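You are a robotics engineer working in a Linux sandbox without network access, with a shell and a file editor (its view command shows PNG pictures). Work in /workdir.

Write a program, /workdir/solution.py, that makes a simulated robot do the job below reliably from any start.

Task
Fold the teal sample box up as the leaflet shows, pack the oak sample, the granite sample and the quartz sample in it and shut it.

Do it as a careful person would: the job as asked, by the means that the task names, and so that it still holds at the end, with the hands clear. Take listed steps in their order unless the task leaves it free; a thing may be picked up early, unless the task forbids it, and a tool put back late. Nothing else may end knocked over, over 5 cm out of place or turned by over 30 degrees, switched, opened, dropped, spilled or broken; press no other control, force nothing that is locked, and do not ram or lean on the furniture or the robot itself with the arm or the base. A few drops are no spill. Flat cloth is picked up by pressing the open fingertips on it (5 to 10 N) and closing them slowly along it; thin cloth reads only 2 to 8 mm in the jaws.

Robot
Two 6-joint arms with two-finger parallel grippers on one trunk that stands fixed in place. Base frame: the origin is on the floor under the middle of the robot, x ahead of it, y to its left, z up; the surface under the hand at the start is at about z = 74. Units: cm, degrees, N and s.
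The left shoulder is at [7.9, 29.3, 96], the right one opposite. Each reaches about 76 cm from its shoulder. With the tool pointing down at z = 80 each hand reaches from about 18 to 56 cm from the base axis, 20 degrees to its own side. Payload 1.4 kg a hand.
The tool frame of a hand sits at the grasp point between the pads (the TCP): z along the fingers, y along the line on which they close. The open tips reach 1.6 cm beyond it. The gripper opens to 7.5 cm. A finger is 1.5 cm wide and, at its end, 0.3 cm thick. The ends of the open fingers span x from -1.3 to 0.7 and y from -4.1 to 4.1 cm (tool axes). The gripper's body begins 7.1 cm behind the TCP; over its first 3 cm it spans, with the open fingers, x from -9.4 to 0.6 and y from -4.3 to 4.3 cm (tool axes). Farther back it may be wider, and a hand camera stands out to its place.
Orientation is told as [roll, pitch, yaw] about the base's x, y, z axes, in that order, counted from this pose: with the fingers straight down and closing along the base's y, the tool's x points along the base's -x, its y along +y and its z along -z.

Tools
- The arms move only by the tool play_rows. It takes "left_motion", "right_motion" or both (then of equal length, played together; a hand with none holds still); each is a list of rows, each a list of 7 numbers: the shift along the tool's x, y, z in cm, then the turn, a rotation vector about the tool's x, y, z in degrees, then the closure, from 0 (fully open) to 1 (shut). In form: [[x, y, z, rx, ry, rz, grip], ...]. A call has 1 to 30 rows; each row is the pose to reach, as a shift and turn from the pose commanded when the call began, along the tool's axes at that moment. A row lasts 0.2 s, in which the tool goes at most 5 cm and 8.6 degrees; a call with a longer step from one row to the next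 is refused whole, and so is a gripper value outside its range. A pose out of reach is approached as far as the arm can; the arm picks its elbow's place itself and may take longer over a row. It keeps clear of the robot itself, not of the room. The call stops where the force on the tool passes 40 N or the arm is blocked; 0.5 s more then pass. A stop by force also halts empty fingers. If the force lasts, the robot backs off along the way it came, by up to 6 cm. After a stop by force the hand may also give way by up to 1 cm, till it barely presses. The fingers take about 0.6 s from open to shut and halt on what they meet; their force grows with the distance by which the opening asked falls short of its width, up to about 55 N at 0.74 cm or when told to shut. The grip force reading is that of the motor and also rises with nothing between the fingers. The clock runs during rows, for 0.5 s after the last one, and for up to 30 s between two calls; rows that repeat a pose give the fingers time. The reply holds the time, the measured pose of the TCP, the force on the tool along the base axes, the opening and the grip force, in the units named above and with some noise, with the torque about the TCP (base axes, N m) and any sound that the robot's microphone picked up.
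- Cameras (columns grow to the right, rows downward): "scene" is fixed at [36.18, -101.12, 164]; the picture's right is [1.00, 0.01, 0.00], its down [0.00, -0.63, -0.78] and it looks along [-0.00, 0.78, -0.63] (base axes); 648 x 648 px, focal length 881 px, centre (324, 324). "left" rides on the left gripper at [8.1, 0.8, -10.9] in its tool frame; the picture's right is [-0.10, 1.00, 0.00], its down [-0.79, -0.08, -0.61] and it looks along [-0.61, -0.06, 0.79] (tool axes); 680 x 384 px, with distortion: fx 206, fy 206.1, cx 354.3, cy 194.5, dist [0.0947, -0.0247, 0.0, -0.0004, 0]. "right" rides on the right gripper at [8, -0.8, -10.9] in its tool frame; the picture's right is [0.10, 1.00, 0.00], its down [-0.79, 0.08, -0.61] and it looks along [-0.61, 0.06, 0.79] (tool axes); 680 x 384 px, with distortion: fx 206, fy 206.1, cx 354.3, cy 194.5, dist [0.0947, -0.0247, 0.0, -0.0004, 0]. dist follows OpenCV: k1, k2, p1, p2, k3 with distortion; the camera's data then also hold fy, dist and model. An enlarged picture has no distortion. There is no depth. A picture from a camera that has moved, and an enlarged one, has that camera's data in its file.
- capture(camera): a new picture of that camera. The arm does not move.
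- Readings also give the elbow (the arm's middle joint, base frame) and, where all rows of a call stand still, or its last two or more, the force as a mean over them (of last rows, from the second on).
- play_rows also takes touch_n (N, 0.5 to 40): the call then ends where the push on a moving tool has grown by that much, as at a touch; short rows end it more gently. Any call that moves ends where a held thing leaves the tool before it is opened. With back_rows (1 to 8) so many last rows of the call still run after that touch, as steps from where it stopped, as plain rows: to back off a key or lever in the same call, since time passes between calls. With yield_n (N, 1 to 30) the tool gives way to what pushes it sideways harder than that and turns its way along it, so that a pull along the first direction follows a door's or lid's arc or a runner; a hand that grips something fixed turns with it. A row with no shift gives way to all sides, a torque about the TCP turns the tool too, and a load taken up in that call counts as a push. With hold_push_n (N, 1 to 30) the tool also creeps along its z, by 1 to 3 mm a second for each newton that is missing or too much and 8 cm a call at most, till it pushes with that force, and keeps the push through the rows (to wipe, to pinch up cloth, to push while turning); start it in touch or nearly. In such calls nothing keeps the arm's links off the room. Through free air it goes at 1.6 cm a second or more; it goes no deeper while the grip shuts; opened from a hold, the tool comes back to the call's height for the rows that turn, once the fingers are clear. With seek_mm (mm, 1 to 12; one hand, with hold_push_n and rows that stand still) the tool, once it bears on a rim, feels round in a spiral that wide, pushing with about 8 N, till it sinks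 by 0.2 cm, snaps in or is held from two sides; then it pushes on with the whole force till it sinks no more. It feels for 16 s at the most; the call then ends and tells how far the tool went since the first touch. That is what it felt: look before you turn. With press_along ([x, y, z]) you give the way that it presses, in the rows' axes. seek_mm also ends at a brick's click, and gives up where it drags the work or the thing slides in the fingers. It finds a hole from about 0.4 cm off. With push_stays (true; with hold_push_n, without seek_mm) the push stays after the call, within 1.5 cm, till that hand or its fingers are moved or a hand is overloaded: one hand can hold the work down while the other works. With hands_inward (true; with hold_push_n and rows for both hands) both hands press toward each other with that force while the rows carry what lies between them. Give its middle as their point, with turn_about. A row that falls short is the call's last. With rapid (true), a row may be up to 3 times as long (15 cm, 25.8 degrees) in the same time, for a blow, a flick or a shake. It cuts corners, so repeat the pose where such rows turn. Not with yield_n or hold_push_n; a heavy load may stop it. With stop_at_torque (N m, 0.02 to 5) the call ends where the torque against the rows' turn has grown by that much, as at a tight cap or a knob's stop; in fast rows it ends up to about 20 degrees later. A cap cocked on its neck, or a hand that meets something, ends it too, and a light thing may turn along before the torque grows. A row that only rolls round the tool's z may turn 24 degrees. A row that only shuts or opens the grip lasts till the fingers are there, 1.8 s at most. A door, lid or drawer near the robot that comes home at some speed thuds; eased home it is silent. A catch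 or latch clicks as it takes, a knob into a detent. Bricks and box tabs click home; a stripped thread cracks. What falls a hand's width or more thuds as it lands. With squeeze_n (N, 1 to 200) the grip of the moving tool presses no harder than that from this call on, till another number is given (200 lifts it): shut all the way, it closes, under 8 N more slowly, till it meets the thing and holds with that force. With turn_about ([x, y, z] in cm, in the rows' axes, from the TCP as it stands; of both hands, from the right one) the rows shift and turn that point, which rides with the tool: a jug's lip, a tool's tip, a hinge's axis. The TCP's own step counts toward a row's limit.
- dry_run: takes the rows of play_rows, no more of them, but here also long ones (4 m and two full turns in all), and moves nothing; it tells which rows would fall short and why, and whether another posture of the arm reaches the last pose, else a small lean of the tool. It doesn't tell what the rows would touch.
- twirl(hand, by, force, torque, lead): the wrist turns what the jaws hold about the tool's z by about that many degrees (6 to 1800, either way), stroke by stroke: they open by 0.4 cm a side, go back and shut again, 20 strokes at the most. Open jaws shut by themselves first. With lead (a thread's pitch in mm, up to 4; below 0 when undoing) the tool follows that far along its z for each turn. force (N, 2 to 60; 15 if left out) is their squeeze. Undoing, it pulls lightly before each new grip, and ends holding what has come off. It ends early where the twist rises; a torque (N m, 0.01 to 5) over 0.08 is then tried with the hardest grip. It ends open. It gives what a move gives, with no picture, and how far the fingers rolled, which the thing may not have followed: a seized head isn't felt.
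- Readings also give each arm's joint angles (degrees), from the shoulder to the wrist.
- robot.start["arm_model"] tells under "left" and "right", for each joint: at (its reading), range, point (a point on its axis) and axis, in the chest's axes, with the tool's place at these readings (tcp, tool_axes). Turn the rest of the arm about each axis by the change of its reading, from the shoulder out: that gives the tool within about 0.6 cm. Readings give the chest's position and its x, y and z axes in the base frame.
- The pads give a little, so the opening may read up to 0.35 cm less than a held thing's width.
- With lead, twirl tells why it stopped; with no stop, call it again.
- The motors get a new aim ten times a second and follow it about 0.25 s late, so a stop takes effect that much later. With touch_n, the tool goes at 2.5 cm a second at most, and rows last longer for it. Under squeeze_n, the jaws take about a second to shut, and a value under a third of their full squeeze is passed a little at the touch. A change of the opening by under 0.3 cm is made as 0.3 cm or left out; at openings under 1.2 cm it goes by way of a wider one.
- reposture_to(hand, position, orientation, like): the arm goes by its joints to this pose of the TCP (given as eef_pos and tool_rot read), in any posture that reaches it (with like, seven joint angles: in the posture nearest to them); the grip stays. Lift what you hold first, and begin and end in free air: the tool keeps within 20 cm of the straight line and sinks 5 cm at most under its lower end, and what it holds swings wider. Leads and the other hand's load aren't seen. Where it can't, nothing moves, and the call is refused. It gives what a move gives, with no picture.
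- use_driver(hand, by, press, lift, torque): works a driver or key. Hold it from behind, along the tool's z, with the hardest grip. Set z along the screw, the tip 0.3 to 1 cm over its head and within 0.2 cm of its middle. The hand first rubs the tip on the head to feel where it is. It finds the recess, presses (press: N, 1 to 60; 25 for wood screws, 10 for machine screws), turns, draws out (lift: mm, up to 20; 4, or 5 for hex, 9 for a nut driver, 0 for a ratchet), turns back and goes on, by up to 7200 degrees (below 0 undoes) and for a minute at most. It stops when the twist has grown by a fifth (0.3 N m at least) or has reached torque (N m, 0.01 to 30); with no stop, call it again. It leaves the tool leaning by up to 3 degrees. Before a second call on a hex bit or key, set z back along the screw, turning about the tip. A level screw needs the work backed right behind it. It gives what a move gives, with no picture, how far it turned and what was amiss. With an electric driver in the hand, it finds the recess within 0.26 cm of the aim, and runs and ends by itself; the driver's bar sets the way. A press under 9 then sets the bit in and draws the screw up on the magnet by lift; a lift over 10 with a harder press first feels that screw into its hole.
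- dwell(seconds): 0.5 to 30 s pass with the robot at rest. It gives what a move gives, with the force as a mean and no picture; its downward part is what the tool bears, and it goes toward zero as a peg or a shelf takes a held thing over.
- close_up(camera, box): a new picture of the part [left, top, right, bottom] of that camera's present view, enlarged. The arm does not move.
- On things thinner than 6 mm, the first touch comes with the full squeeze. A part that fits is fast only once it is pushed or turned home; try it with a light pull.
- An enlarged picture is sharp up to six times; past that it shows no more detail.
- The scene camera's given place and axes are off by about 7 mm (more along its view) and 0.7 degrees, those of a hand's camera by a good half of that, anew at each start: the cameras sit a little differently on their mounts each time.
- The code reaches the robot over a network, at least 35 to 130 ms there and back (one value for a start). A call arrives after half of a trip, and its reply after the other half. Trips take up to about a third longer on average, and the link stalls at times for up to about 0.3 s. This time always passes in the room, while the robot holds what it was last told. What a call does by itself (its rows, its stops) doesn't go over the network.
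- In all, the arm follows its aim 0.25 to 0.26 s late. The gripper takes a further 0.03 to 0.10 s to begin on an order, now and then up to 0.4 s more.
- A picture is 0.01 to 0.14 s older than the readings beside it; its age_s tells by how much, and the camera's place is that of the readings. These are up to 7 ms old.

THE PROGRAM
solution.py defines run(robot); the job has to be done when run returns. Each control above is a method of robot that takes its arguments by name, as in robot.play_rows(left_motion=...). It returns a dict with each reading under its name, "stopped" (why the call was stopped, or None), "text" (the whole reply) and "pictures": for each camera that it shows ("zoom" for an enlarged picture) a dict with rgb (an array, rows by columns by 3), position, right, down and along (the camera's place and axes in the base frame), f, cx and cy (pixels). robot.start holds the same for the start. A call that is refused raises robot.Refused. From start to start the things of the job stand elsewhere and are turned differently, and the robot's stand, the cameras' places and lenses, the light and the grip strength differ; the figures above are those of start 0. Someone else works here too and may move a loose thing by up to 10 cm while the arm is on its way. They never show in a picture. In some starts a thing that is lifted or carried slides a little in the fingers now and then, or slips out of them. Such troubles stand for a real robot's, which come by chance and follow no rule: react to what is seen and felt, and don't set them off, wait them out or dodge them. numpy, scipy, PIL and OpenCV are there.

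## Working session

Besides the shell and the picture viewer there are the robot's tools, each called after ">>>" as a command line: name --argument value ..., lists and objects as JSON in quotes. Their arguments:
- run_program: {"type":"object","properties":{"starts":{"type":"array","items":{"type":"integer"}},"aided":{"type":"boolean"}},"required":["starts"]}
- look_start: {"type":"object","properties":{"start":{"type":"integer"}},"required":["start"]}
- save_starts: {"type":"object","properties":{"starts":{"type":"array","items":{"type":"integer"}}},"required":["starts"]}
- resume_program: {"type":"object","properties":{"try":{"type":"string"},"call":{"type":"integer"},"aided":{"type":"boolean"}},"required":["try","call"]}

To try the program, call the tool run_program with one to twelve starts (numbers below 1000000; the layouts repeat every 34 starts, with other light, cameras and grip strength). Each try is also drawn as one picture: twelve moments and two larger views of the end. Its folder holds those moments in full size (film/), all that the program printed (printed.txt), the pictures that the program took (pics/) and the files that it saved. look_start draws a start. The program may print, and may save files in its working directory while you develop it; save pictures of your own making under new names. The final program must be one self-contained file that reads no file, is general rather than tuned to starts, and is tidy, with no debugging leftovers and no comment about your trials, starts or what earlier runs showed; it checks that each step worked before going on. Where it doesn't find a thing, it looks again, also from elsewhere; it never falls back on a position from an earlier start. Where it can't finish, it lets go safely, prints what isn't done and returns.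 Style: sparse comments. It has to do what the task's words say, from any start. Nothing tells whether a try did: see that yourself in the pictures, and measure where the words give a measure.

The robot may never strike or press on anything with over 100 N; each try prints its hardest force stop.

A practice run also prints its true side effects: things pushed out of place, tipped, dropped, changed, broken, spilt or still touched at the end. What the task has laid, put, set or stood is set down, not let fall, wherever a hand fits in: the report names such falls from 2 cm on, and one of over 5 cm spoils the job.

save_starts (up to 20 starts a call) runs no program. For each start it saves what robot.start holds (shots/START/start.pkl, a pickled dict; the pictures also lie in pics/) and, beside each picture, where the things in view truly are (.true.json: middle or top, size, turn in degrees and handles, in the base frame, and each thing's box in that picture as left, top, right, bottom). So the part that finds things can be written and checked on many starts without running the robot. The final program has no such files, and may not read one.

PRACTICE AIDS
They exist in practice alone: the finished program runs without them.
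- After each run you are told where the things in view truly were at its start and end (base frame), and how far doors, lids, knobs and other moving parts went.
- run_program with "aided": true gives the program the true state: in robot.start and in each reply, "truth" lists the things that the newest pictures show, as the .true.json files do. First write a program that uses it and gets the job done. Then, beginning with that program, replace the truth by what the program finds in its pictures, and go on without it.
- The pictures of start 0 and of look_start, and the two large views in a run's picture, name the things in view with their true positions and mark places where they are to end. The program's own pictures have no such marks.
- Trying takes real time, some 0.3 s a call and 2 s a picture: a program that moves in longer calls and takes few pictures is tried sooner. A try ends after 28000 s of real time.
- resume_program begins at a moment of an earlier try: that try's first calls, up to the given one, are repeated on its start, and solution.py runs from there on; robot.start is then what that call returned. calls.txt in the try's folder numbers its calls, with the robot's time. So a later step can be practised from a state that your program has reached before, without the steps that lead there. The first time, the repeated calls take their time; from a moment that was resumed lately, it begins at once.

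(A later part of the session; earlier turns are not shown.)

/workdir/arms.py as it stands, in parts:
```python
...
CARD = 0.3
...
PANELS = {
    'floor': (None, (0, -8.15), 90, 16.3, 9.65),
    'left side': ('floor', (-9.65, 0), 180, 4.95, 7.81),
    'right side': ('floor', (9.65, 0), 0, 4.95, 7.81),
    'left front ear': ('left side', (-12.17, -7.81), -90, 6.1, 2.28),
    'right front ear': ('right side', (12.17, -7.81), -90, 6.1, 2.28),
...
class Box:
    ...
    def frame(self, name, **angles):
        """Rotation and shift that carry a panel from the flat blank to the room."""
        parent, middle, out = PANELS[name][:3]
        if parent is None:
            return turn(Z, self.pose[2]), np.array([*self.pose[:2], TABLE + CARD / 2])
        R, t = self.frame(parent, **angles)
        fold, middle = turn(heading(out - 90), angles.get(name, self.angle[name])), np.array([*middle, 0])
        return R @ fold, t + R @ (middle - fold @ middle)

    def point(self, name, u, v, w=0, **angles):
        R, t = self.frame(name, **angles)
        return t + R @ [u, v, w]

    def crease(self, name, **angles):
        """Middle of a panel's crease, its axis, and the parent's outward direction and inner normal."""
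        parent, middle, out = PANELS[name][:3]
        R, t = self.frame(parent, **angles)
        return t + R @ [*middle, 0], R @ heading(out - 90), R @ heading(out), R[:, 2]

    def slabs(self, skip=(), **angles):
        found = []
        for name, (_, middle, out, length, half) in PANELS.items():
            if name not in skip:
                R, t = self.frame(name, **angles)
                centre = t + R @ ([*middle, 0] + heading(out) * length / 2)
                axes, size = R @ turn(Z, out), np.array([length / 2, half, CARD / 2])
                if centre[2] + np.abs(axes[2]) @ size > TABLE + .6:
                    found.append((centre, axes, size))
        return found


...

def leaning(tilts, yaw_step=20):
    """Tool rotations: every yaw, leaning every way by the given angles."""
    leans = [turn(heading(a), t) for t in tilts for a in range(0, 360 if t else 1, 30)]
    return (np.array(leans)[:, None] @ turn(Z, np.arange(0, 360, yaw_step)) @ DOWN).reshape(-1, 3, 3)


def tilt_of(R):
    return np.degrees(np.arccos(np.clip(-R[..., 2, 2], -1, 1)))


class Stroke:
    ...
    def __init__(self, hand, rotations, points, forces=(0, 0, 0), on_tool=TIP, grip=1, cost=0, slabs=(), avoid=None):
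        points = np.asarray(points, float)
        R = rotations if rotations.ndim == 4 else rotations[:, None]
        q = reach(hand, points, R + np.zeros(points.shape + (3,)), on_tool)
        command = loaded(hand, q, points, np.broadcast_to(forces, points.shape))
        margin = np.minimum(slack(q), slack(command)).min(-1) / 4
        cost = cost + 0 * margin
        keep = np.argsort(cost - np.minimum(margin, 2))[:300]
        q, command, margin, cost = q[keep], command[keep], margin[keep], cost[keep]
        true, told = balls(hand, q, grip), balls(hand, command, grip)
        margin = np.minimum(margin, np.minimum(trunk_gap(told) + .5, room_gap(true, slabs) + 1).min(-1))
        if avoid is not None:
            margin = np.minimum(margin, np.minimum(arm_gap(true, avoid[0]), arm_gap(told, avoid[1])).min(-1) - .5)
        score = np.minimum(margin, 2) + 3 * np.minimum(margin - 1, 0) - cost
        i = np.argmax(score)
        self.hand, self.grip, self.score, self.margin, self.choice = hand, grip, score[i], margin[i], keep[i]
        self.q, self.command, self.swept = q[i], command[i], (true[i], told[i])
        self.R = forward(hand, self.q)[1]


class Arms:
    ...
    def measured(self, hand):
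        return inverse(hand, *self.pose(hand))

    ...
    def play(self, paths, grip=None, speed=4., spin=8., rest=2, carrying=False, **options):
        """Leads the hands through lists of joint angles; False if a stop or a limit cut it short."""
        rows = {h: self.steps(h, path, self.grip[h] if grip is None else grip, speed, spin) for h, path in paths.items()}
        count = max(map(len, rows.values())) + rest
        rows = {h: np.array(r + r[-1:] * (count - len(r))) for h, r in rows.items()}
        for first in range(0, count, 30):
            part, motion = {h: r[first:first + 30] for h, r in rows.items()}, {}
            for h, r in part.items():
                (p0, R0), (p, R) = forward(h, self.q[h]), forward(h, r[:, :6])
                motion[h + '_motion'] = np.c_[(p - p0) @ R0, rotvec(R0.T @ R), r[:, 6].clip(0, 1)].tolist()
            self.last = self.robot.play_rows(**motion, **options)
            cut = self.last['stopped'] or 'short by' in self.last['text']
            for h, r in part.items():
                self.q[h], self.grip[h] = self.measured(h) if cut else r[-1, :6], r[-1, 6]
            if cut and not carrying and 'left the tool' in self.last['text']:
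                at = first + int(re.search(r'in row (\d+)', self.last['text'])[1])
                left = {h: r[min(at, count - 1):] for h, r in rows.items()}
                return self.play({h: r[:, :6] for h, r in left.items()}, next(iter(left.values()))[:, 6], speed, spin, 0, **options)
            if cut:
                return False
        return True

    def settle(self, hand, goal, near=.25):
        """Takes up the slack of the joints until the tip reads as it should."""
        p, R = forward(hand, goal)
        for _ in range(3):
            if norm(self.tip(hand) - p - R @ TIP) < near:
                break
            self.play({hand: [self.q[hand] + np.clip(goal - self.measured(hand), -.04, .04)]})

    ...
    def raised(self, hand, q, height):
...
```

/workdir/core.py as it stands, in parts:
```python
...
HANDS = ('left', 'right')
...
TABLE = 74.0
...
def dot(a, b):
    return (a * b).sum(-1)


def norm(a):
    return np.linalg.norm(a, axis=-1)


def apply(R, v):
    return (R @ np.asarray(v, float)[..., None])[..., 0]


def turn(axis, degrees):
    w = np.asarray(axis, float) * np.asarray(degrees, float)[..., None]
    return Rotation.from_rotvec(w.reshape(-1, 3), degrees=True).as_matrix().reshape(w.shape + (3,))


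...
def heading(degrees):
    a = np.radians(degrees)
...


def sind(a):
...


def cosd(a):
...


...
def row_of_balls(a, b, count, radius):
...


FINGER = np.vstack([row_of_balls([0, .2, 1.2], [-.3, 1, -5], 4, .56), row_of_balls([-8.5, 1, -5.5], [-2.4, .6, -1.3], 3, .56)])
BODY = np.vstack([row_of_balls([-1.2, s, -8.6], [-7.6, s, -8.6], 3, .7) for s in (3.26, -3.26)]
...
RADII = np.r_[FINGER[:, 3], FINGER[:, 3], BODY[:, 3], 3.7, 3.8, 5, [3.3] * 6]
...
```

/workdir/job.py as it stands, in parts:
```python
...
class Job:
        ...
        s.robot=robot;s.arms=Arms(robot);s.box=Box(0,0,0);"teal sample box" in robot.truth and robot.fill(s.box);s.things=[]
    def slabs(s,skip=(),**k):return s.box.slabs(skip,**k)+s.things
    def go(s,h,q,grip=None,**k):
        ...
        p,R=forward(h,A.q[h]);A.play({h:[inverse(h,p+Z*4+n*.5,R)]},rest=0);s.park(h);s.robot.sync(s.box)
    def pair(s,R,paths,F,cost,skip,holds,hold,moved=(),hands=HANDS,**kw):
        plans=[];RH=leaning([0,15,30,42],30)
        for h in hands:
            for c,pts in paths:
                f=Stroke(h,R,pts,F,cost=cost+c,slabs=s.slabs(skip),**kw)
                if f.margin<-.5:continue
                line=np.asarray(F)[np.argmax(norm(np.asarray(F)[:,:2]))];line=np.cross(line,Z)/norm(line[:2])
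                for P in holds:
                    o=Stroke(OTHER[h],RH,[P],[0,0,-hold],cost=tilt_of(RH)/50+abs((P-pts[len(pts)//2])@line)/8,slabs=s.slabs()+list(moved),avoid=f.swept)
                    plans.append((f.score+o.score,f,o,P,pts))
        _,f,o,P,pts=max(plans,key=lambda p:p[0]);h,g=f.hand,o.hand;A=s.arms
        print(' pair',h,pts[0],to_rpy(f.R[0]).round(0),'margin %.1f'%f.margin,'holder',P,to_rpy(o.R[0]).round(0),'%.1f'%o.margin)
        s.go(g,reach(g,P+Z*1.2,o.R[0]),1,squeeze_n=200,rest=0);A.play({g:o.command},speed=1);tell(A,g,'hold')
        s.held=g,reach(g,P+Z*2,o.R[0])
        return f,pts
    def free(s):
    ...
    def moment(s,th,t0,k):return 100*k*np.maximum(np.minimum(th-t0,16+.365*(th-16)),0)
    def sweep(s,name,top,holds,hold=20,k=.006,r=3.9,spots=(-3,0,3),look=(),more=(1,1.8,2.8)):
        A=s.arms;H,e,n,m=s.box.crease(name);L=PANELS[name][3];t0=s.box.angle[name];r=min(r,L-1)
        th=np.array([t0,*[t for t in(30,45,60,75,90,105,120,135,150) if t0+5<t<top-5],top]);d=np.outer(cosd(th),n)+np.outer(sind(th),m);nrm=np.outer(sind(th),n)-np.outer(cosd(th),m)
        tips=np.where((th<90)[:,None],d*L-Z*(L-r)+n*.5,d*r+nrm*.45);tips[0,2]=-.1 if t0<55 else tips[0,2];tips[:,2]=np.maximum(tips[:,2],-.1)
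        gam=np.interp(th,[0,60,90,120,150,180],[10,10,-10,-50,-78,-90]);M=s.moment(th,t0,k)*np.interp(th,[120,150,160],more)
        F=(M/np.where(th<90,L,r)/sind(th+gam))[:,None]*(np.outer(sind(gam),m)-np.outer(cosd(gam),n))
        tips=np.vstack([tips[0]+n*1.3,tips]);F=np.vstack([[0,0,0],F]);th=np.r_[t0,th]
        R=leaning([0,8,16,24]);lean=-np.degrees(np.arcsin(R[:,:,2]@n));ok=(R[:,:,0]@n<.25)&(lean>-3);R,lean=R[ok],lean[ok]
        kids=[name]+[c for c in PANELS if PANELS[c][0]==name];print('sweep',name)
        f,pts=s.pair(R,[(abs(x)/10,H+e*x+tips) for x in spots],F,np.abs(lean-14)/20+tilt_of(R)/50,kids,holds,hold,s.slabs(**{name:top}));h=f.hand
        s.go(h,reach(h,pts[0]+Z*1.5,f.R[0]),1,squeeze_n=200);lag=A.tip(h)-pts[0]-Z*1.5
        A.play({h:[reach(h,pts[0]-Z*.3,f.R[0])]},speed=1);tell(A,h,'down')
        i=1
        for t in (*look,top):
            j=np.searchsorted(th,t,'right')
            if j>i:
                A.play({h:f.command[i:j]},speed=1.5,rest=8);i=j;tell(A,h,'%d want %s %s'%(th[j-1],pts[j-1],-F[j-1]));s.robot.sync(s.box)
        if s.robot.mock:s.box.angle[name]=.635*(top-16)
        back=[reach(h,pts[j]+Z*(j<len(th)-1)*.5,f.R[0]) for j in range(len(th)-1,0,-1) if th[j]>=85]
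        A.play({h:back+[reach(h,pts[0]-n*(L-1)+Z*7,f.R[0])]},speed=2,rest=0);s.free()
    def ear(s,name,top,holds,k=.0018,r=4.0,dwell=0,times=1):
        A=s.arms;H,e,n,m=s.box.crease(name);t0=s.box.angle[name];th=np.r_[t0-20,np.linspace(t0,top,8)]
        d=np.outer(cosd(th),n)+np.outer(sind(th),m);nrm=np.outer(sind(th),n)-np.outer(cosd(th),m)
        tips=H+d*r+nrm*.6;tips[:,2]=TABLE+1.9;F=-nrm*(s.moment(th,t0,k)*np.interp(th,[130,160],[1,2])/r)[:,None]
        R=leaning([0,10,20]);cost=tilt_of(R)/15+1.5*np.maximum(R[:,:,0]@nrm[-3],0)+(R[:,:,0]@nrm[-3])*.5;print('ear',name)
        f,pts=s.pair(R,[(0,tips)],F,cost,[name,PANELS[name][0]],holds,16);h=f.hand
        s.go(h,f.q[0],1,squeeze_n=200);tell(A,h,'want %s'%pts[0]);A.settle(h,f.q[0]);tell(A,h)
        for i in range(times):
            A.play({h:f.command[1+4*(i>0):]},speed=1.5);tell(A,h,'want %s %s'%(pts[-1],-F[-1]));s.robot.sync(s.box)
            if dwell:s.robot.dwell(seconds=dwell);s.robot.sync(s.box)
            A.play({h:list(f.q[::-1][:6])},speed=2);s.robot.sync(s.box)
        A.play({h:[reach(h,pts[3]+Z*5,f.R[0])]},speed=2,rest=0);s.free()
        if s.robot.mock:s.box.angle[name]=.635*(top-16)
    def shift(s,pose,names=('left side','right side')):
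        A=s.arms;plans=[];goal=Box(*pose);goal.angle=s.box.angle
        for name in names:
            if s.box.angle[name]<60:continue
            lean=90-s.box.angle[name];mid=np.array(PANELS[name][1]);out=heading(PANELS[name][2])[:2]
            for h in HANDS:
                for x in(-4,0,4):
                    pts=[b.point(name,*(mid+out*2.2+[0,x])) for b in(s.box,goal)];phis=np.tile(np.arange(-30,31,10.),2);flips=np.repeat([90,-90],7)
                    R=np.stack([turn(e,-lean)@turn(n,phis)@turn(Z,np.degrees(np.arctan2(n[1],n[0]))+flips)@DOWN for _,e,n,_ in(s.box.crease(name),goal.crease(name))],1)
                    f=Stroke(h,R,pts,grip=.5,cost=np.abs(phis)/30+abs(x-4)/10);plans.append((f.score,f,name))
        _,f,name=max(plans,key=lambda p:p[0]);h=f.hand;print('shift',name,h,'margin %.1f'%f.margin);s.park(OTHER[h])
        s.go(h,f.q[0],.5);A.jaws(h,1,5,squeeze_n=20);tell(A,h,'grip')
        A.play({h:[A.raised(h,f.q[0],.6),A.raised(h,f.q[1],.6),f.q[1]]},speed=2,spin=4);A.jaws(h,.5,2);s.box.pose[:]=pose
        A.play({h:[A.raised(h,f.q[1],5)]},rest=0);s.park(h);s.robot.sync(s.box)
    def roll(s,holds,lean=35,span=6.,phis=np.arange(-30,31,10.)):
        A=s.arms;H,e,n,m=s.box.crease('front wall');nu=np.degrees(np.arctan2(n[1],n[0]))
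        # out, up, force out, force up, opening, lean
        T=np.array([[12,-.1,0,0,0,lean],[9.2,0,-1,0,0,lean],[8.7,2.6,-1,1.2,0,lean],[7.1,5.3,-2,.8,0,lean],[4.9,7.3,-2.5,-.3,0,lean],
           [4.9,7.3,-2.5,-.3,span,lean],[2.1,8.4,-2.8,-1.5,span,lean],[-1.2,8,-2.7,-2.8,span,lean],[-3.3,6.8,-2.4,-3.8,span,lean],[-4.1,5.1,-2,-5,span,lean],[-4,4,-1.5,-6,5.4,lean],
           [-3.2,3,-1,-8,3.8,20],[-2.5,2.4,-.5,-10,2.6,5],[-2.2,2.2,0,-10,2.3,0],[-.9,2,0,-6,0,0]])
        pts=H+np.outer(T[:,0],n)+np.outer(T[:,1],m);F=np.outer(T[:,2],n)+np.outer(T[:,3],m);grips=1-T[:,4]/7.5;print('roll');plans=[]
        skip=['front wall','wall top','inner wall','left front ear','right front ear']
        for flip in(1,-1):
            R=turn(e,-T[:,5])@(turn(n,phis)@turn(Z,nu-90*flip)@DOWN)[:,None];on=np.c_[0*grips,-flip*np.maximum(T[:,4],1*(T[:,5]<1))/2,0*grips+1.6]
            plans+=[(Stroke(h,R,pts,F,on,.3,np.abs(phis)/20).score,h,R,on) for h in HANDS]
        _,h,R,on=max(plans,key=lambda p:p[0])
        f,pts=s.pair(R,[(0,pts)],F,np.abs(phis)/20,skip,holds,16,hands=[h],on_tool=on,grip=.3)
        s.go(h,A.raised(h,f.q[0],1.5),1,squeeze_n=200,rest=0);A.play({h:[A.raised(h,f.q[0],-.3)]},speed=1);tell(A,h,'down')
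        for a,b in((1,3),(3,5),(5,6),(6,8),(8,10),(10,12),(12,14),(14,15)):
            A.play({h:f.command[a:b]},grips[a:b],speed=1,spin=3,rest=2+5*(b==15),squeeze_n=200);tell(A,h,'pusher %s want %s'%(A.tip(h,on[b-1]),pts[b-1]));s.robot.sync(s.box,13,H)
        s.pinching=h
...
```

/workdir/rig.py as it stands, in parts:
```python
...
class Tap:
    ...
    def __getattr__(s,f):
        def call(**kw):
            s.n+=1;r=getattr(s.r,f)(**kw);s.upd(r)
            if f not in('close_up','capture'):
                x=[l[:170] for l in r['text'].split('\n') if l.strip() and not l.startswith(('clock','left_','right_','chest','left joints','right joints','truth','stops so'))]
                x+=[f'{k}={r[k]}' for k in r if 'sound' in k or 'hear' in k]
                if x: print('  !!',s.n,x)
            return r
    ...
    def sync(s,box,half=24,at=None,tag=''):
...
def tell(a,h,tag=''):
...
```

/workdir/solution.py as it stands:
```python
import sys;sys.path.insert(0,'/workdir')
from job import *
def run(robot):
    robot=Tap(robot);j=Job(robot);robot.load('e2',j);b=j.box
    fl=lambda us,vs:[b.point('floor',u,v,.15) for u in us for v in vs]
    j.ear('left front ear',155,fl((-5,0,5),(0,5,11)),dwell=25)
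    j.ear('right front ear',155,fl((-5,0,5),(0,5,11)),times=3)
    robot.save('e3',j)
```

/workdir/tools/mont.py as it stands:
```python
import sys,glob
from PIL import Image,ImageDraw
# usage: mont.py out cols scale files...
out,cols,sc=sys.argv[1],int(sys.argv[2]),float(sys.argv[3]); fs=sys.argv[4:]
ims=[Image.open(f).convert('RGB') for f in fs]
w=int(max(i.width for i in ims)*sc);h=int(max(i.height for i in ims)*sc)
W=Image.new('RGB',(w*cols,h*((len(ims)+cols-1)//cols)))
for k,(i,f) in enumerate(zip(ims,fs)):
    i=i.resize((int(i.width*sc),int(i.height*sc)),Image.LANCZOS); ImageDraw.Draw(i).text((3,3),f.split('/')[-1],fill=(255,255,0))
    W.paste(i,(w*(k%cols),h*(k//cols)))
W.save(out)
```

>>> resume_program --try "044_start2" --call 92 --aided true

```text
start 2: the program ran to its end; ended at 313 s after 38 calls; force stops 1, the hardest at 40 N; side effects: none; picture: runs/045_start2/film.png
truly, at the start (base frame, cm): teal sample box middle [38.0, 2.9, 74.1], turned 4.0 degrees; oak sample middle [39.7, 46.0, 75.0], turned 92.0 degrees; teal sample box inside top [37.9, 3.1, 74.3], turned 4.0 degrees; granite sample middle [36.8, -26.3, 75.0], turned 143.0 degrees; quartz sample middle [57.8, -21.0, 75.0], turned -96.0 degrees; teal sample box left front ear middle [26.6, -8.6, 74.1], turned to -0.0 degrees (shut 90.0, open 0.0); teal sample box left back ear middle [25.2, 12.6, 74.1], turned to 0.0 degrees (shut 90.0, open 0.0); teal sample box back wall middle [37.2, 13.5, 74.1], turned to -0.0 degrees (shut 90.0, open 0.0); teal sample box inner wall middle [39.1, -13.2, 74.1], turned to -0.0 degrees (shut 90.0, open 0.0); teal sample box wall top middle [38.9, -10.4, 74.1], turned to -0.0 degrees (shut 90.0, open 0.0); teal sample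 box front wall middle [38.7, -7.7, 74.1], turned to -0.0 degrees (shut 90.0, open 0.0); teal sample box left side middle [25.9, 2.1, 74.1], turned to 0.0 degrees (shut 90.0, open 0.0); teal sample box left lid wing middle [25.4, 23.2, 74.1], turned to 0.0 degrees (shut 90.0, open 0.0); teal sample box lid middle [36.5, 23.6, 74.1], turned to 0.0 degrees (shut 90.0, open 0.0); teal sample box right back ear middle [49.3, 14.3, 74.1], turned to 0.0 degrees (shut 90.0, open 0.0); teal sample box right lid wing middle [47.6, 24.7, 74.1], turned to 0.0 degrees (shut 90.0, open 0.0)
truly, at the end (base frame, cm): teal sample box middle [36.0, 2.6, 74.2], turned -6.0 degrees; oak sample middle [39.7, 46.0, 75.0], turned 92.0 degrees; teal sample box inside top [36.1, 2.7, 74.3], turned -6.0 degrees; granite sample middle [36.8, -26.3, 75.0], turned 143.0 degrees; quartz sample middle [57.8, -21.0, 75.0], turned -96.0 degrees; teal sample box lid flap middle [39.4, 32.7, 74.2], turned to 0.0 degrees (shut 90.0, open 0.0); teal sample box lid middle [38.3, 23.2, 74.1], turned to 0.1 degrees (shut 90.0, open 0.0); teal sample box left lid wing middle [27.3, 24.7, 74.2], turned to 0.0 degrees (shut 90.0, open 0.0); teal sample box inner wall middle [34.2, -13.5, 74.2], turned to 0.6 degrees (shut 90.0, open 0.0); teal sample box left back ear middle [25.8, 13.7, 76.6], turned to -39.4 degrees (shut 90.0, open 0.0); teal sample box right lid wing middle [49.4, 22.2, 74.2], turned to 0.0 degrees (shut 90.0, open 0.0); teal sample box back wall middle [37.2, 13.1, 74.2], turned to -0.1 degrees (shut 90.0, open 0.0); teal sample box wall top middle [34.5, -10.8, 74.2], turned to 0.2 degrees (shut 90.0, open 0.0); teal sample box right back ear middle [48.4, 11.2, 76.6], turned to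 -38.5 degrees (shut 90.0, open 0.0); teal sample box front wall middle [34.9, -8.0, 74.2], turned to 0.2 degrees (shut 90.0, open 0.0); teal sample box left front ear middle [25.2, -7.1, 76.6], turned to -0.5 degrees (shut 90.0, open 0.0)
truly, parts that move: teal sample box left front ear turns from 90 (shut) to 0 (open) degrees: -0 at the start, -77.9 to 4.8 on the way, -0.5 at the end; teal sample box left back ear turns from 90 (shut) to 0 (open) degrees: 0 at the start, -77.8 to 0 on the way, -39.4 at the end; teal sample box back wall turns from 90 (shut) to 0 (open) degrees: -0 at the start, -0.2 to -0 on the way, -0.1 at the end; teal sample box inner wall turns from 90 (shut) to 0 (open) degrees: -0 at the start, -0 to 0.6 on the way, 0.6 at the end; teal sample box wall top turns from 90 (shut) to 0 (open) degrees: -0 at the start, -0 to 0.2 on the way, 0.2 at the end; teal sample box front wall turns from 90 (shut) to 0 (open) degrees: -0 at the start, -0 to 0.5 on the way, 0.2 at the end; teal sample box left side turns from 90 (shut) to 0 (open) degrees: 0 at the start, 0 to 160.8 on the way, 89.9 at the end; teal sample box left lid wing turns from 90 (shut) to 0 (open) degrees: 0 at the start, 0 to 0 on the way, 0 at the end
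ear left front ear
 pair right [27.2 -7.5 75.9] [  0.   0. -60.] margin 2.6 holder [35.1  2.2 74.3] [-24. -35. -52.] 2.0
94 hold l tip [34.5  3.4 74. ] rpy [-23. -32. -52.] F [-1.2  3.2 19.4] w 0.0 38.1
95 want [27.2 -7.5 75.9] r tip [27.8 -7.3 76.9] rpy [  2.   1. -60.] F [-0.5 -0.5  0.8] w 0.0 42.6
98  r tip [27.2 -7.4 76.3] rpy [  0.   0. -60.] F [-3.4 -2.4 13.7] w 0.0 42.4
99 want [32.9 -2.3 75.9] [ 5.1 -2.1 -0. ] r tip [29.4 -2.7 77. ] rpy [ -6.   3. -58.] F [-0.9 -0.7  0.8] w 0.0 42.3
  pic 100  [40.1  2.5  3. ] tilt 0 {'left side': 94.3, 'left front ear': 4.8}
  pic 102  [40.1  2.5  3. ] tilt 0 {'left side': 94.9}
  !! 103 ['stopped in row 4 (left hand): the force on the tool passed its limit at 40 N (the readings are from after the stop); the commanded pose is now the measured one']
  pic 104  [40.4  2.6  4. ] tilt 0 {'left side': 113.1, 'left front ear': -0.5, 'inner wall': 0.6}
  pic 109  [41.   2.1  6. ] tilt 0 {'left side': 90.3}
ear right front ear
 pair right [55.2 -5.8 75.9] [  6.   8. -80.] margin 2.3 holder [41.   2.1 74.3] [  13.    7. -119.] 2.2
111 hold l tip [39.7  0.5 75.3] rpy [  11.   -2. -120.] F [ 0.2 -0.4  0.2] w 0.0 38.2
112 want [55.2 -5.8 75.9] r tip [56.  -6.1 77.5] rpy [  9.   6. -79.] F [-0.   0.3  0.3] w 0.0 42.6
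113  r tip [55.2 -5.8 75.7] rpy [  7.   8. -80.] F [-0.5 -0.6  0.7] w 0.0 42.1
114 want [48.8 -1.5 75.9] [-4.7 -2.8 -0.2] r tip [53.2  0.3 79.3] rpy [ 18.  10. -79.] F [-0.9 -0.3  0.5] w 0.0 42.8
  pic 115  [36.6  2.9 -5. ] tilt 0 {'right side': 86.0, 'right front ear': -28.4}
  pic 117  [36.2  2.7 -6. ] tilt 0 {'right side': 89.8}
118 want [48.8 -1.5 75.9] [-4.7 -2.8 -0.2] r tip [53.3  0.3 79.3] rpy [ 18.  10. -79.] F [-0.6 -0.5  0.3] w 0.0 42.2
  pic 119  [36.2  2.7 -6. ] tilt 0 {}
  pic 121  [36.1  2.6 -6. ] tilt 0 {}
122 want [48.8 -1.5 75.9] [-4.7 -2.8 -0.2] r tip [53.   0.2 79.3] rpy [ 17.  10. -79.] F [-1.9 -1.1  0.4] w 0.0 42.4
  pic 123  [36.1  2.6 -6. ] tilt 0 {}
  pic 125  [36.   2.6 -6. ] tilt 0 {'right side': 91.0}
  pic 130  [36.   2.6 -6. ] tilt 0 {}
CHECKPOINT e3 call 130
```

```bash
cd /workdir; ls runs/045_start2/pics/*.png; cd runs/045_start2/pics; python /workdir/tools/mont.py /workdir/scratch/m.png 3 0.75 $(ls *_zoom.png | sed -n '1p;3p;4p;5p;6p;7p')
```

```text
runs/045_start2/pics/123_zoom.png
runs/045_start2/pics/132_zoom.png
runs/045_start2/pics/135_zoom.png
runs/045_start2/pics/137_zoom.png
runs/045_start2/pics/142_zoom.png
runs/045_start2/pics/149_zoom.png
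runs/045_start2/pics/152_zoom.png
runs/045_start2/pics/154_zoom.png
runs/045_start2/pics/156_zoom.png
runs/045_start2/pics/158_zoom.png
runs/045_start2/pics/160_zoom.png
runs/045_start2/pics/166_zoom.png
```

View /workdir/scratch/m.png

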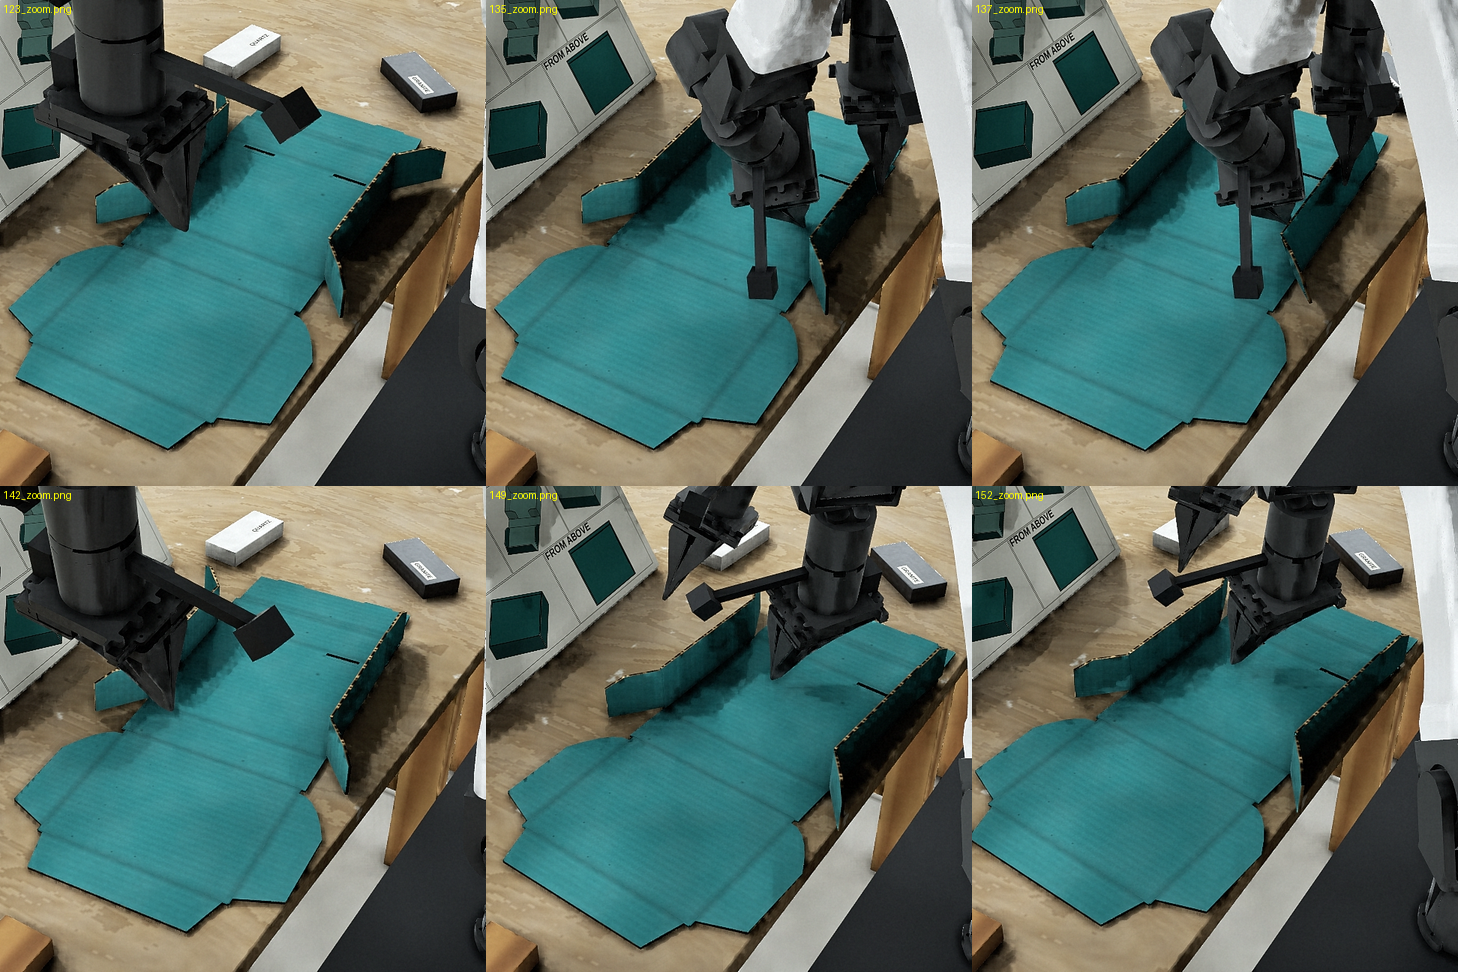

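```bash
cd /workdir
python - <<'E'
s=open('core.py').read()
a=s.index("FINGER = ");b=s.index("BODY = ")
s=s[:a]+'''EDGE = row_of_balls([.05, .15, 1.1], [-.1, 1, -5], 5, .55)
FIN = np.vstack([row_of_balls([-1.2, .25, .25], [-3.4, .5, -2.1], 3, .5), row_of_balls([-4.8, .7, -3.3], [-8.5, 1, -5.3], 3, .55)])
FINGER = np.vstack([EDGE, FIN])
'''+s[b:]
open('core.py','w').write(s)
s=open('arms.py').read()
s=s.replace('''        return R @ fold, t + R @ (middle - fold @ middle)''','''        return R @ fold, t + apply(R, middle - fold @ middle)''')
s=s.replace('''        return t + R @ [u, v, w]''','''        return t + apply(R, [u, v, w])''')
a=s.index("    def slabs(");b=s.index("def leaning(")
s=s[:a]+'''    def slabs(self, touched=(), **angles):
        """The panels that stand up, each with the balls of the arm that must keep off it."""
        found = []
        for name, (_, middle, out, length, half) in PANELS.items():
            R, t = self.frame(name, **angles)
            centre = t + apply(R, [*middle, 0] + heading(out) * length / 2)
            axes, size = R @ turn(Z, out), np.array([length / 2, half, CARD / 2])
            if np.max(centre[..., 2] + np.abs(axes[..., 2, :]) @ size) > TABLE + .6:
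                found.append((centre, axes, size, BULK if name in touched else ALL))
        return found


def room_gap(B, slabs):
    gap = (B[..., 2] - TABLE - RADII)[..., BULK].min(-1)
    for centre, axes, size, which in slabs:
        d = np.abs((B[..., which, :] - centre[..., None, :]) @ axes) - size
        gap = np.minimum(gap, (norm(np.maximum(d, 0)) + np.minimum(d.max(-1), 0) - RADII[which]).min(-1))
    return gap


ALL = np.ones(len(RADII), bool)
BULK = ~np.isin(np.arange(len(RADII)), [i + first for i in (0, 1, 2, 5) for first in (0, len(FINGER))])


'''+s[b:]
s=s.replace('''            for h, r in part.items():
                self.q[h], self.grip[h] = self.measured(h) if cut else r[-1, :6], r[-1, 6]
''','''            for h, r in part.items():
                self.q[h], self.grip[h] = self.measured(h) if cut else r[-1, :6], r[-1, 6]
            for h in HANDS:
                if f'({h} hand)' in (self.last['stopped'] or ''):
                    self.q[h] = self.measured(h)
''')
open('arms.py','w').write(s)
s=open('rig.py').read()
s=s.replace("if x: print('  !!',s.n,x)","if x: print('  !!',s.n,x,r['stopped'],r['left_wrist_force'],r['right_wrist_force'])")
open('rig.py','w').write(s)
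s=open('job.py').read()
s=s.replace("    def slabs(s,skip=(),**k):return s.box.slabs(skip,**k)+s.things","    def slabs(s,touched=(),**k):return s.box.slabs(touched,**k)+s.things")
s=s.replace("def pair(s,R,paths,F,cost,skip,holds,hold,moved=(),hands=HANDS,**kw):","def pair(s,R,paths,F,cost,slabs,holds,hold,moved=(),hands=HANDS,**kw):").replace("slabs=s.slabs(skip),**kw)","slabs=slabs,**kw)")
s=s.replace("cost=tilt_of(RH)/50+abs((P-pts[len(pts)//2])@line)/8","cost=(tilt_of(RH)/30)**2+abs((P-pts[len(pts)//2])@line)/15")
s=s.replace("np.abs(lean-14)/20+tilt_of(R)/50,kids,holds","np.abs(lean-14)/20+tilt_of(R)/50,s.slabs(kids,**{name:th}),holds")
s=s.replace("np.abs(phis)/20,skip,holds,16","np.abs(phis)/20,[],holds,16")
a=s.index("    def ear(");b=s.index("    def shift(")
s=s[:a]+'''    def ear(s,name,top,holds,k=.0018,r=4.0,dwell=0,times=1):
        A=s.arms;H,e,n,m=s.box.crease(name);t0=s.box.angle[name];th=np.r_[t0,np.linspace(t0,top,8)];side=PANELS[name][0]
        d=np.outer(cosd(th),n)+np.outer(sind(th),m);nrm=np.outer(sind(th),n)-np.outer(cosd(th),m)
        tips=H+d*r+nrm*.6;tips[0]+=nrm[0]*1.3;tips[:,2]=TABLE+1.9;F=-nrm*(s.moment(th,t0,k)*np.interp(th,[130,160],[1,2])/r)[:,None]
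        R0=leaning([0,12]);spins=np.array([.3,.6,.9]);R=np.concatenate([R0[:,None]@turn(Z,-np.sign(e[2])*f*(th-t0)) for f in spins]);print('ear',name)
        facing=dot(R[...,0],-nrm).min(-1);R=R[facing>-.05];cost=tilt_of(R[:,0])/15-facing[facing>-.05]
        f,pts=s.pair(R,[(0,tips)],F,cost,s.slabs([name],**{name:th}),holds,16);h=f.hand
        s.go(h,f.q[0],1,squeeze_n=200);tell(A,h,'want %s'%pts[0]);A.settle(h,f.q[0],.4);tell(A,h)
        for i in range(times):
            A.play({h:f.command[1+3*(i>0):]},speed=1.5);tell(A,h,'want %s %s'%(pts[-1],-F[-1]));s.robot.sync(s.box)
            if dwell:s.robot.dwell(seconds=dwell);s.robot.sync(s.box)
            A.play({h:list(f.q[::-1][:5])},speed=2);s.robot.sync(s.box)
        A.play({h:[A.raised(h,f.q[4],5)]},speed=2,rest=0);s.free()
        if s.robot.mock:s.box.angle[name]=.635*(top-16)
'''+s[b:]
open('job.py','w').write(s)
E
python rig.py 2 | tail
```

```text
ear left front ear
 pair left [27.  -7.9 75.9] [  -4.  -11. -160.] margin 1.0 holder [34.8  7.2 74.3] [-38.  20.  83.] 0.4
ear right front ear
 pair right [54.1 -6.5 75.9] [  4. -11. -20.] margin 1.3 holder [34.8  7.2 74.3] [-15.   0.  60.] 2.2
mock done 2 s
```

```bash
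cd /workdir; sed -i 's/R0=leaning(\[0,12\]);spins=np.array(\[.3,.6,.9\])/R0=leaning([0,12,22],15);spins=np.array([.15,.3,.45,.6,.9])/; s/R=R\[facing>-.05\];cost=tilt_of(R\[:,0\])\/15-facing\[facing>-.05\]/R=R[facing>-.15];cost=tilt_of(R[:,0])\/25-facing[facing>-.15]/' job.py; sed -i 's/keep = np.argsort(cost - np.minimum(margin, 2))\[:300\]/margin = np.minimum(margin, trunk_gap(balls(hand, command[:, [0, -1]], grip)).min(-1) + .5)\n        keep = np.argsort(cost - np.minimum(margin, 2) - 3 * np.minimum(margin - 1, 0))[:300]/' arms.py; python rig.py 2 | tail
```

```text
ear left front ear
 pair left [27.  -7.9 75.9] [   6.  -21. -166.] margin 1.7 holder [39.5 13.5 74.3] [  16.   26. -176.] 0.9
ear right front ear
 pair right [54.1 -6.5 75.9] [  3. -12. -15.] margin 1.5 holder [44.5 13.7 74.3] [15.  0. 90.] 2.6
mock done 3 s
```

>>> resume_program --try "044_start2" --call 92 --aided true

```text
start 2: the program ran to its end; ended at 318 s after 40 calls; force stops 0; side effects: none; picture: runs/046_start2/film.png
truly, at the start (base frame, cm): teal sample box middle [38.0, 2.9, 74.1], turned 4.0 degrees; oak sample middle [39.7, 46.0, 75.0], turned 92.0 degrees; teal sample box inside top [37.9, 3.1, 74.3], turned 4.0 degrees; granite sample middle [36.8, -26.3, 75.0], turned 143.0 degrees; quartz sample middle [57.8, -21.0, 75.0], turned -96.0 degrees; teal sample box left front ear middle [26.6, -8.6, 74.1], turned to -0.0 degrees (shut 90.0, open 0.0); teal sample box left back ear middle [25.2, 12.6, 74.1], turned to 0.0 degrees (shut 90.0, open 0.0); teal sample box back wall middle [37.2, 13.5, 74.1], turned to -0.0 degrees (shut 90.0, open 0.0); teal sample box inner wall middle [39.1, -13.2, 74.1], turned to -0.0 degrees (shut 90.0, open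 0.0); teal sample box wall top middle [38.9, -10.4, 74.1], turned to -0.0 degrees (shut 90.0, open 0.0); teal sample box front wall middle [38.7, -7.7, 74.1], turned to -0.0 degrees (shut 90.0, open 0.0); teal sample box left side middle [25.9, 2.1, 74.1], turned to 0.0 degrees (shut 90.0, open 0.0); teal sample box left lid wing middle [25.4, 23.2, 74.1], turned to 0.0 degrees (shut 90.0, open 0.0); teal sample box lid middle [36.5, 23.6, 74.1], turned to 0.0 degrees (shut 90.0, open 0.0); teal sample box right back ear middle [49.3, 14.3, 74.1], turned to 0.0 degrees (shut 90.0, open 0.0); teal sample box right lid wing middle [47.6, 24.7, 74.1], turned to 0.0 degrees (shut 90.0, open 0.0)
truly, at the end (base frame, cm): teal sample box middle [41.3, 0.1, 74.2], turned 5.0 degrees; oak sample middle [39.7, 46.0, 75.0], turned 92.0 degrees; teal sample box inside top [41.3, 0.3, 74.3], turned 5.0 degrees; granite sample middle [36.8, -26.3, 75.0], turned 143.0 degrees; quartz sample middle [57.8, -21.0, 75.0], turned -96.0 degrees; teal sample box lid flap middle [38.8, 30.4, 74.2], turned to 0.0 degrees (shut 90.0, open 0.0); teal sample box lid middle [39.6, 20.8, 74.1], turned to 0.0 degrees (shut 90.0, open 0.0); teal sample box left lid wing middle [28.5, 20.2, 74.2], turned to 0.1 degrees (shut 90.0, open 0.0); teal sample box inner wall middle [42.6, -16.0, 74.2], turned to 0.0 degrees (shut 90.0, open 0.0); teal sample box left front ear middle [30.4, -10.9, 76.4], turned to -39.4 degrees (shut 90.0, open 0.0); teal sample box wall top middle [42.4, -13.3, 74.2], turned to 0.0 degrees (shut 90.0, open 0.0); teal sample box right lid wing middle [50.6, 22.0, 74.2], turned to 0.1 degrees (shut 90.0, open 0.0); teal sample box left back ear middle [28.8, 9.1,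 76.4], turned to -39.7 degrees (shut 90.0, open 0.0); teal sample box back wall middle [40.4, 10.7, 74.2], turned to -0.0 degrees (shut 90.0, open 0.0); teal sample box front wall middle [42.2, -10.5, 74.2], turned to 0.0 degrees (shut 90.0, open 0.0); teal sample box right back ear middle [52.0, 11.0, 76.4], turned to -38.3 degrees (shut 90.0, open 0.0)
truly, parts that move: teal sample box left front ear turns from 90 (shut) to 0 (open) degrees: -0 at the start, -39.5 to -0 on the way, -39.4 at the end; teal sample box left back ear turns from 90 (shut) to 0 (open) degrees: 0 at the start, -41.8 to 0 on the way, -39.7 at the end; teal sample box back wall turns from 90 (shut) to 0 (open) degrees: -0 at the start, -0 to 0.6 on the way, -0 at the end; teal sample box inner wall turns from 90 (shut) to 0 (open) degrees: -0 at the start, -0 to -0 on the way, 0 at the end; teal sample box wall top turns from 90 (shut) to 0 (open) degrees: -0 at the start, -0 to -0 on the way, 0 at the end; teal sample box front wall turns from 90 (shut) to 0 (open) degrees: -0 at the start, -0 to 0.1 on the way, 0 at the end; teal sample box left side turns from 90 (shut) to 0 (open) degrees: 0 at the start, 0 to 90.1 on the way, 83.7 at the end; teal sample box left lid wing turns from 90 (shut) to 0 (open) degrees: 0 at the start, 0 to 0.1 on the way, 0.1 at the end
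7, 23.3] [1.4, 0.6, 0.5]
111 hold l tip [44.3 11.2 74. ] rpy [ 3.  1. 28.] F [ 0.3  0.7 23.9] w 0.0 37.8
  !! 112 ['hardest press of base, trunk or arm so far: 32 N'] None [-0.3, 0.2, 24.0] [-4.7, -4.3, 14.7]
112 want [56.5 -8.  75.9] r tip [ 56.3 -11.2  74. ] rpy [-10. -16.  16.] F [-4.4 -4.4 16.1] w 0.0 42.5
  !! 113 ['hardest press of base, trunk or arm so far: 32 N'] None [0.4, 0.7, 22.0] [0.0, -5.0, 10.8]
  !! 114 ['hardest press of base, trunk or arm so far: 32 N'] None [0.7, 0.4, 24.3] [2.3, -7.5, 10.5]
  !! 115 ['hardest press of base, trunk or arm so far: 32 N'] None [1.0, 1.0, 24.3] [4.1, -6.4, 7.5]
115  r tip [56.5 -8.4 73.9] rpy [ -7. -21.  16.] F [ 5.  -6.2  6.9] w 0.0 42.3
  !! 116 ['hardest press of base, trunk or arm so far: 32 N'] None [0.0, 1.3, 24.3] [-2.8, -10.5, 10.6]
116 want [49.6 -3.5 75.9] [-4.7 -2.9 -0.1] r tip [53.6 -7.9 73.5] rpy [ 23. -11. -80.] F [ -4.3 -10.8  11.1] w 0.0 41.9
  pic 117  [41.8  0.   7. ] tilt 0 {'right side': 84.8, 'right front ear': -52.7}
  !! 118 ['hardest press of base, trunk or arm so far: 32 N'] None [0.8, 0.4, 23.2] [1.3, 1.7, 6.9]
  pic 119  [41.8  0.   7. ] tilt 0 {'right front ear': -51.5}
  !! 120 ['hardest press of base, trunk or arm so far: 32 N'] None [-0.2, 0.6, 24.6] [-4.6, -10.8, 10.6]
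120 want [49.6 -3.5 75.9] [-4.7 -2.9 -0.1] r tip [53.  -7.6 73.5] rpy [ 22. -10. -79.] F [ -5.6 -11.6  11.8] w 0.0 42.4
  pic 121  [41.8  0.   7. ] tilt 0 {'right front ear': -52.6}
  !! 122 ['hardest press of base, trunk or arm so far: 32 N'] None [0.6, 1.7, 23.0] [0.4, 1.7, 6.8]
  pic 123  [41.7  0.1  7. ] tilt 0 {'right front ear': -57.7}
  !! 124 ['hardest press of base, trunk or arm so far: 32 N'] None [0.4, 1.1, 23.3] [-6.3, -11.3, 12.4]
124 want [49.6 -3.5 75.9] [-4.7 -2.9 -0.1] r tip [52.8 -7.5 73.5] rpy [ 22. -11. -79.] F [ -6.6 -11.2  13.1] w 0.0 42.0
  pic 125  [41.7  0.1  7. ] tilt 0 {}
  !! 126 ['hardest press of base, trunk or arm so far: 32 N'] None [0.2, 1.0, 22.9] [2.5, 2.7, 7.0]
  pic 127  [41.7  0.1  7. ] tilt 0 {}
  !! 128 ['hardest press of base, trunk or arm so far: 32 N'] None [0.6, 1.0, 22.0] [2.1, 0.8, 1.8]
  !! 129 ['hardest press of base, trunk or arm so far: 32 N'] None [2.3, -0.2, 2.7] [2.7, 0.1, 0.9]
  !! 130 ['hardest press of base, trunk or arm so far: 32 N'] None [1.2, 0.2, 2.3] [1.4, 0.5, -0.8]
  !! 131 ['hardest press of base, trunk or arm so far: 32 N'] None [-0.3, 0.3, -0.2] [1.0, -0.1, 0.2]
  pic 132  [41.3  0.1  5. ] tilt 0 {'right front ear': -42.5}
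CHECKPOINT e3 call 132
```

```bash
cd /workdir; grep -v "hardest press" runs/046_start2/printed.txt | cut -c1-260 | head -30; grep "hardest press" runs/046_start2/printed.txt | head -3 | cut -c1-300; cd runs/046_start2/pics; python /workdir/tools/mont.py /workdir/scratch/m.png 3 0.6 $(ls *_zoom.png | sed -n '1p;3p;5p')
```

```text
ear left front ear
 pair left [27.  -7.9 75.9] [   6.  -21. -166.] margin 1.7 holder [39.5 13.5 74.3] [  16.   26. -176.] 0.9
94 hold r tip [39.2 13.1 74.4] rpy [  16.   23. -177.] F [-0.9 -1.4 14.9] w 0.0 42.5
  !! 95 ['left hand out of reach, approached as far as the arm can: row 17 (row 17: the arm would meet the other arm; short by 1.0 cm and 3.0 degrees)'] None [-1.3, 0.6, -1.5] [0.3, -0.7, 14.8]
95 want [27.  -7.9 75.9] l tip [33.8  3.6 92.9] rpy [  -3.  -15. -121.] F [-1.3  0.6 -1.5] w 0.0 37.8
  !! 96 ['left hand out of reach, approached as far as the arm can: row 1 (row 1: the arm would meet the other arm; short by 3.3 cm and 5.0 degrees)'] None [-1.5, 0.8, -0.7] [-0.3, -1.9, 14.9]
  !! 97 ['left hand out of reach, approached as far as the arm can: row 1 (row 1: the arm would meet the other arm; short by 3.3 cm and 5.0 degrees)'] None [-1.3, 1.2, -0.7] [-1.4, -0.7, 15.8]
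  !! 98 ['left hand out of reach, approached as far as the arm can: row 1 (row 1: the arm would meet the other arm; short by 3.3 cm and 5.0 degrees)'] None [-1.9, 0.6, -0.3] [-2.0, -1.0, 15.4]
98  l tip [33.8  3.6 92.9] rpy [  -3.  -15. -121.] F [-1.9  0.6 -0.3] w 0.0 38.0
  !! 99 ['left hand out of reach, approached as far as the arm can: row 1 (row 1: the arm would meet the other arm; short by 1.4 cm and 3.0 degrees)'] None [-1.2, 1.1, -0.2] [-1.1, -1.8, 15.3]
99 want [32.9 -2.3 75.9] [ 5.1 -2.1 -0. ] l tip [33.8  3.6 92.9] rpy [  -3.  -15. -121.] F [-1.2  1.1 -0.2] w 0.0 38.4
  pic 100  [40.1  2.5  3. ] tilt 0 {'left side': 85.2, 'left back ear': -41.8}
  pic 102  [40.1  2.5  3. ] tilt 0 {}
  !! 103 ['left hand out of reach, approached as far as the arm can: row 14 (row 14: the arm would meet the other arm; short by 0.5 cm and 3.0 degrees)', 'the left forearm leant on something, up to 16 N'] None [-2.1, 4.3, 1.2] [-5.4, 0.4, 18.7]
  pic 104  [40.1  2.5  3. ] tilt 0 {}
  pic 109  [41.8  0.   7. ] tilt 0 {'left side': 83.7, 'left back ear': -39.7}
ear right front ear
 pair right [56.5 -8.  75.9] [ -6. -21.  16.] margin 2.0 holder [45.4 11.5 74.3] [-0.  0. 30.] 1.9
111 hold l tip [44.3 11.2 74. ] rpy [ 3.  1. 28.] F [ 0.3  0.7 23.9] w 0.0 37.8
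112 want [56.5 -8.  75.9] r tip [ 56.3 -11.2  74. ] rpy [-10. -16.  16.] F [-4.4 -4.4 16.1] w 0.0 42.5
115  r tip [56.5 -8.4 73.9] rpy [ -7. -21.  16.] F [ 5.  -6.2  6.9] w 0.0 42.3
116 want [49.6 -3.5 75.9] [-4.7 -2.9 -0.1] r tip [53.6 -7.9 73.5] rpy [ 23. -11. -80.] F [ -4.3 -10.8  11.1] w 0.0 41.9
  pic 117  [41.8  0.   7. ] tilt 0 {'right side': 84.8, 'right front ear': -52.7}
  pic 119  [41.8  0.   7. ] tilt 0 {'right front ear': -51.5}
120 want [49.6 -3.5 75.9] [-4.7 -2.9 -0.1] r tip [53.  -7.6 73.5] rpy [ 22. -10. -79.] F [ -5.6 -11.6  11.8] w 0.0 42.4
  pic 121  [41.8  0.   7. ] tilt 0 {'right front ear': -52.6}
  pic 123  [41.7  0.1  7. ] tilt 0 {'right front ear': -57.7}
124 want [49.6 -3.5 75.9] [-4.7 -2.9 -0.1] r tip [52.8 -7.5 73.5] rpy [ 22. -11. -79.] F [ -6.6 -11.2  13.1] w 0.0 42.0
  pic 125  [41.7  0.1  7. ] tilt 0 {}
  pic 127  [41.7  0.1  7. ] tilt 0 {}
  !! 105 ['the left forearm leant on something, up to 32 N', 'hardest press of base, trunk or arm so far: 32 N'] None [0.8, 1.5, 0.1] [0.0, -1.8, 15.1]
  !! 106 ['right hand out of reach, approached as far as the arm can: row 1 (row 1: the arm would meet the other arm; short by 2.1 cm and 3.0 degrees)', 'the right forearm leant on something, up to 26 N', 'hardest press of base, trunk or arm so far: 32 N'] None [1.0, 2.9, 1.6] [-0.2, 2.0, 13.6]
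  !! 107 ['the right forearm leant on something, up to 26 N', 'hardest press of base, trunk or arm so far: 32 N'] None [0.9, -0.6, 0.0] [-3.9, 3.9, 13.8]
```

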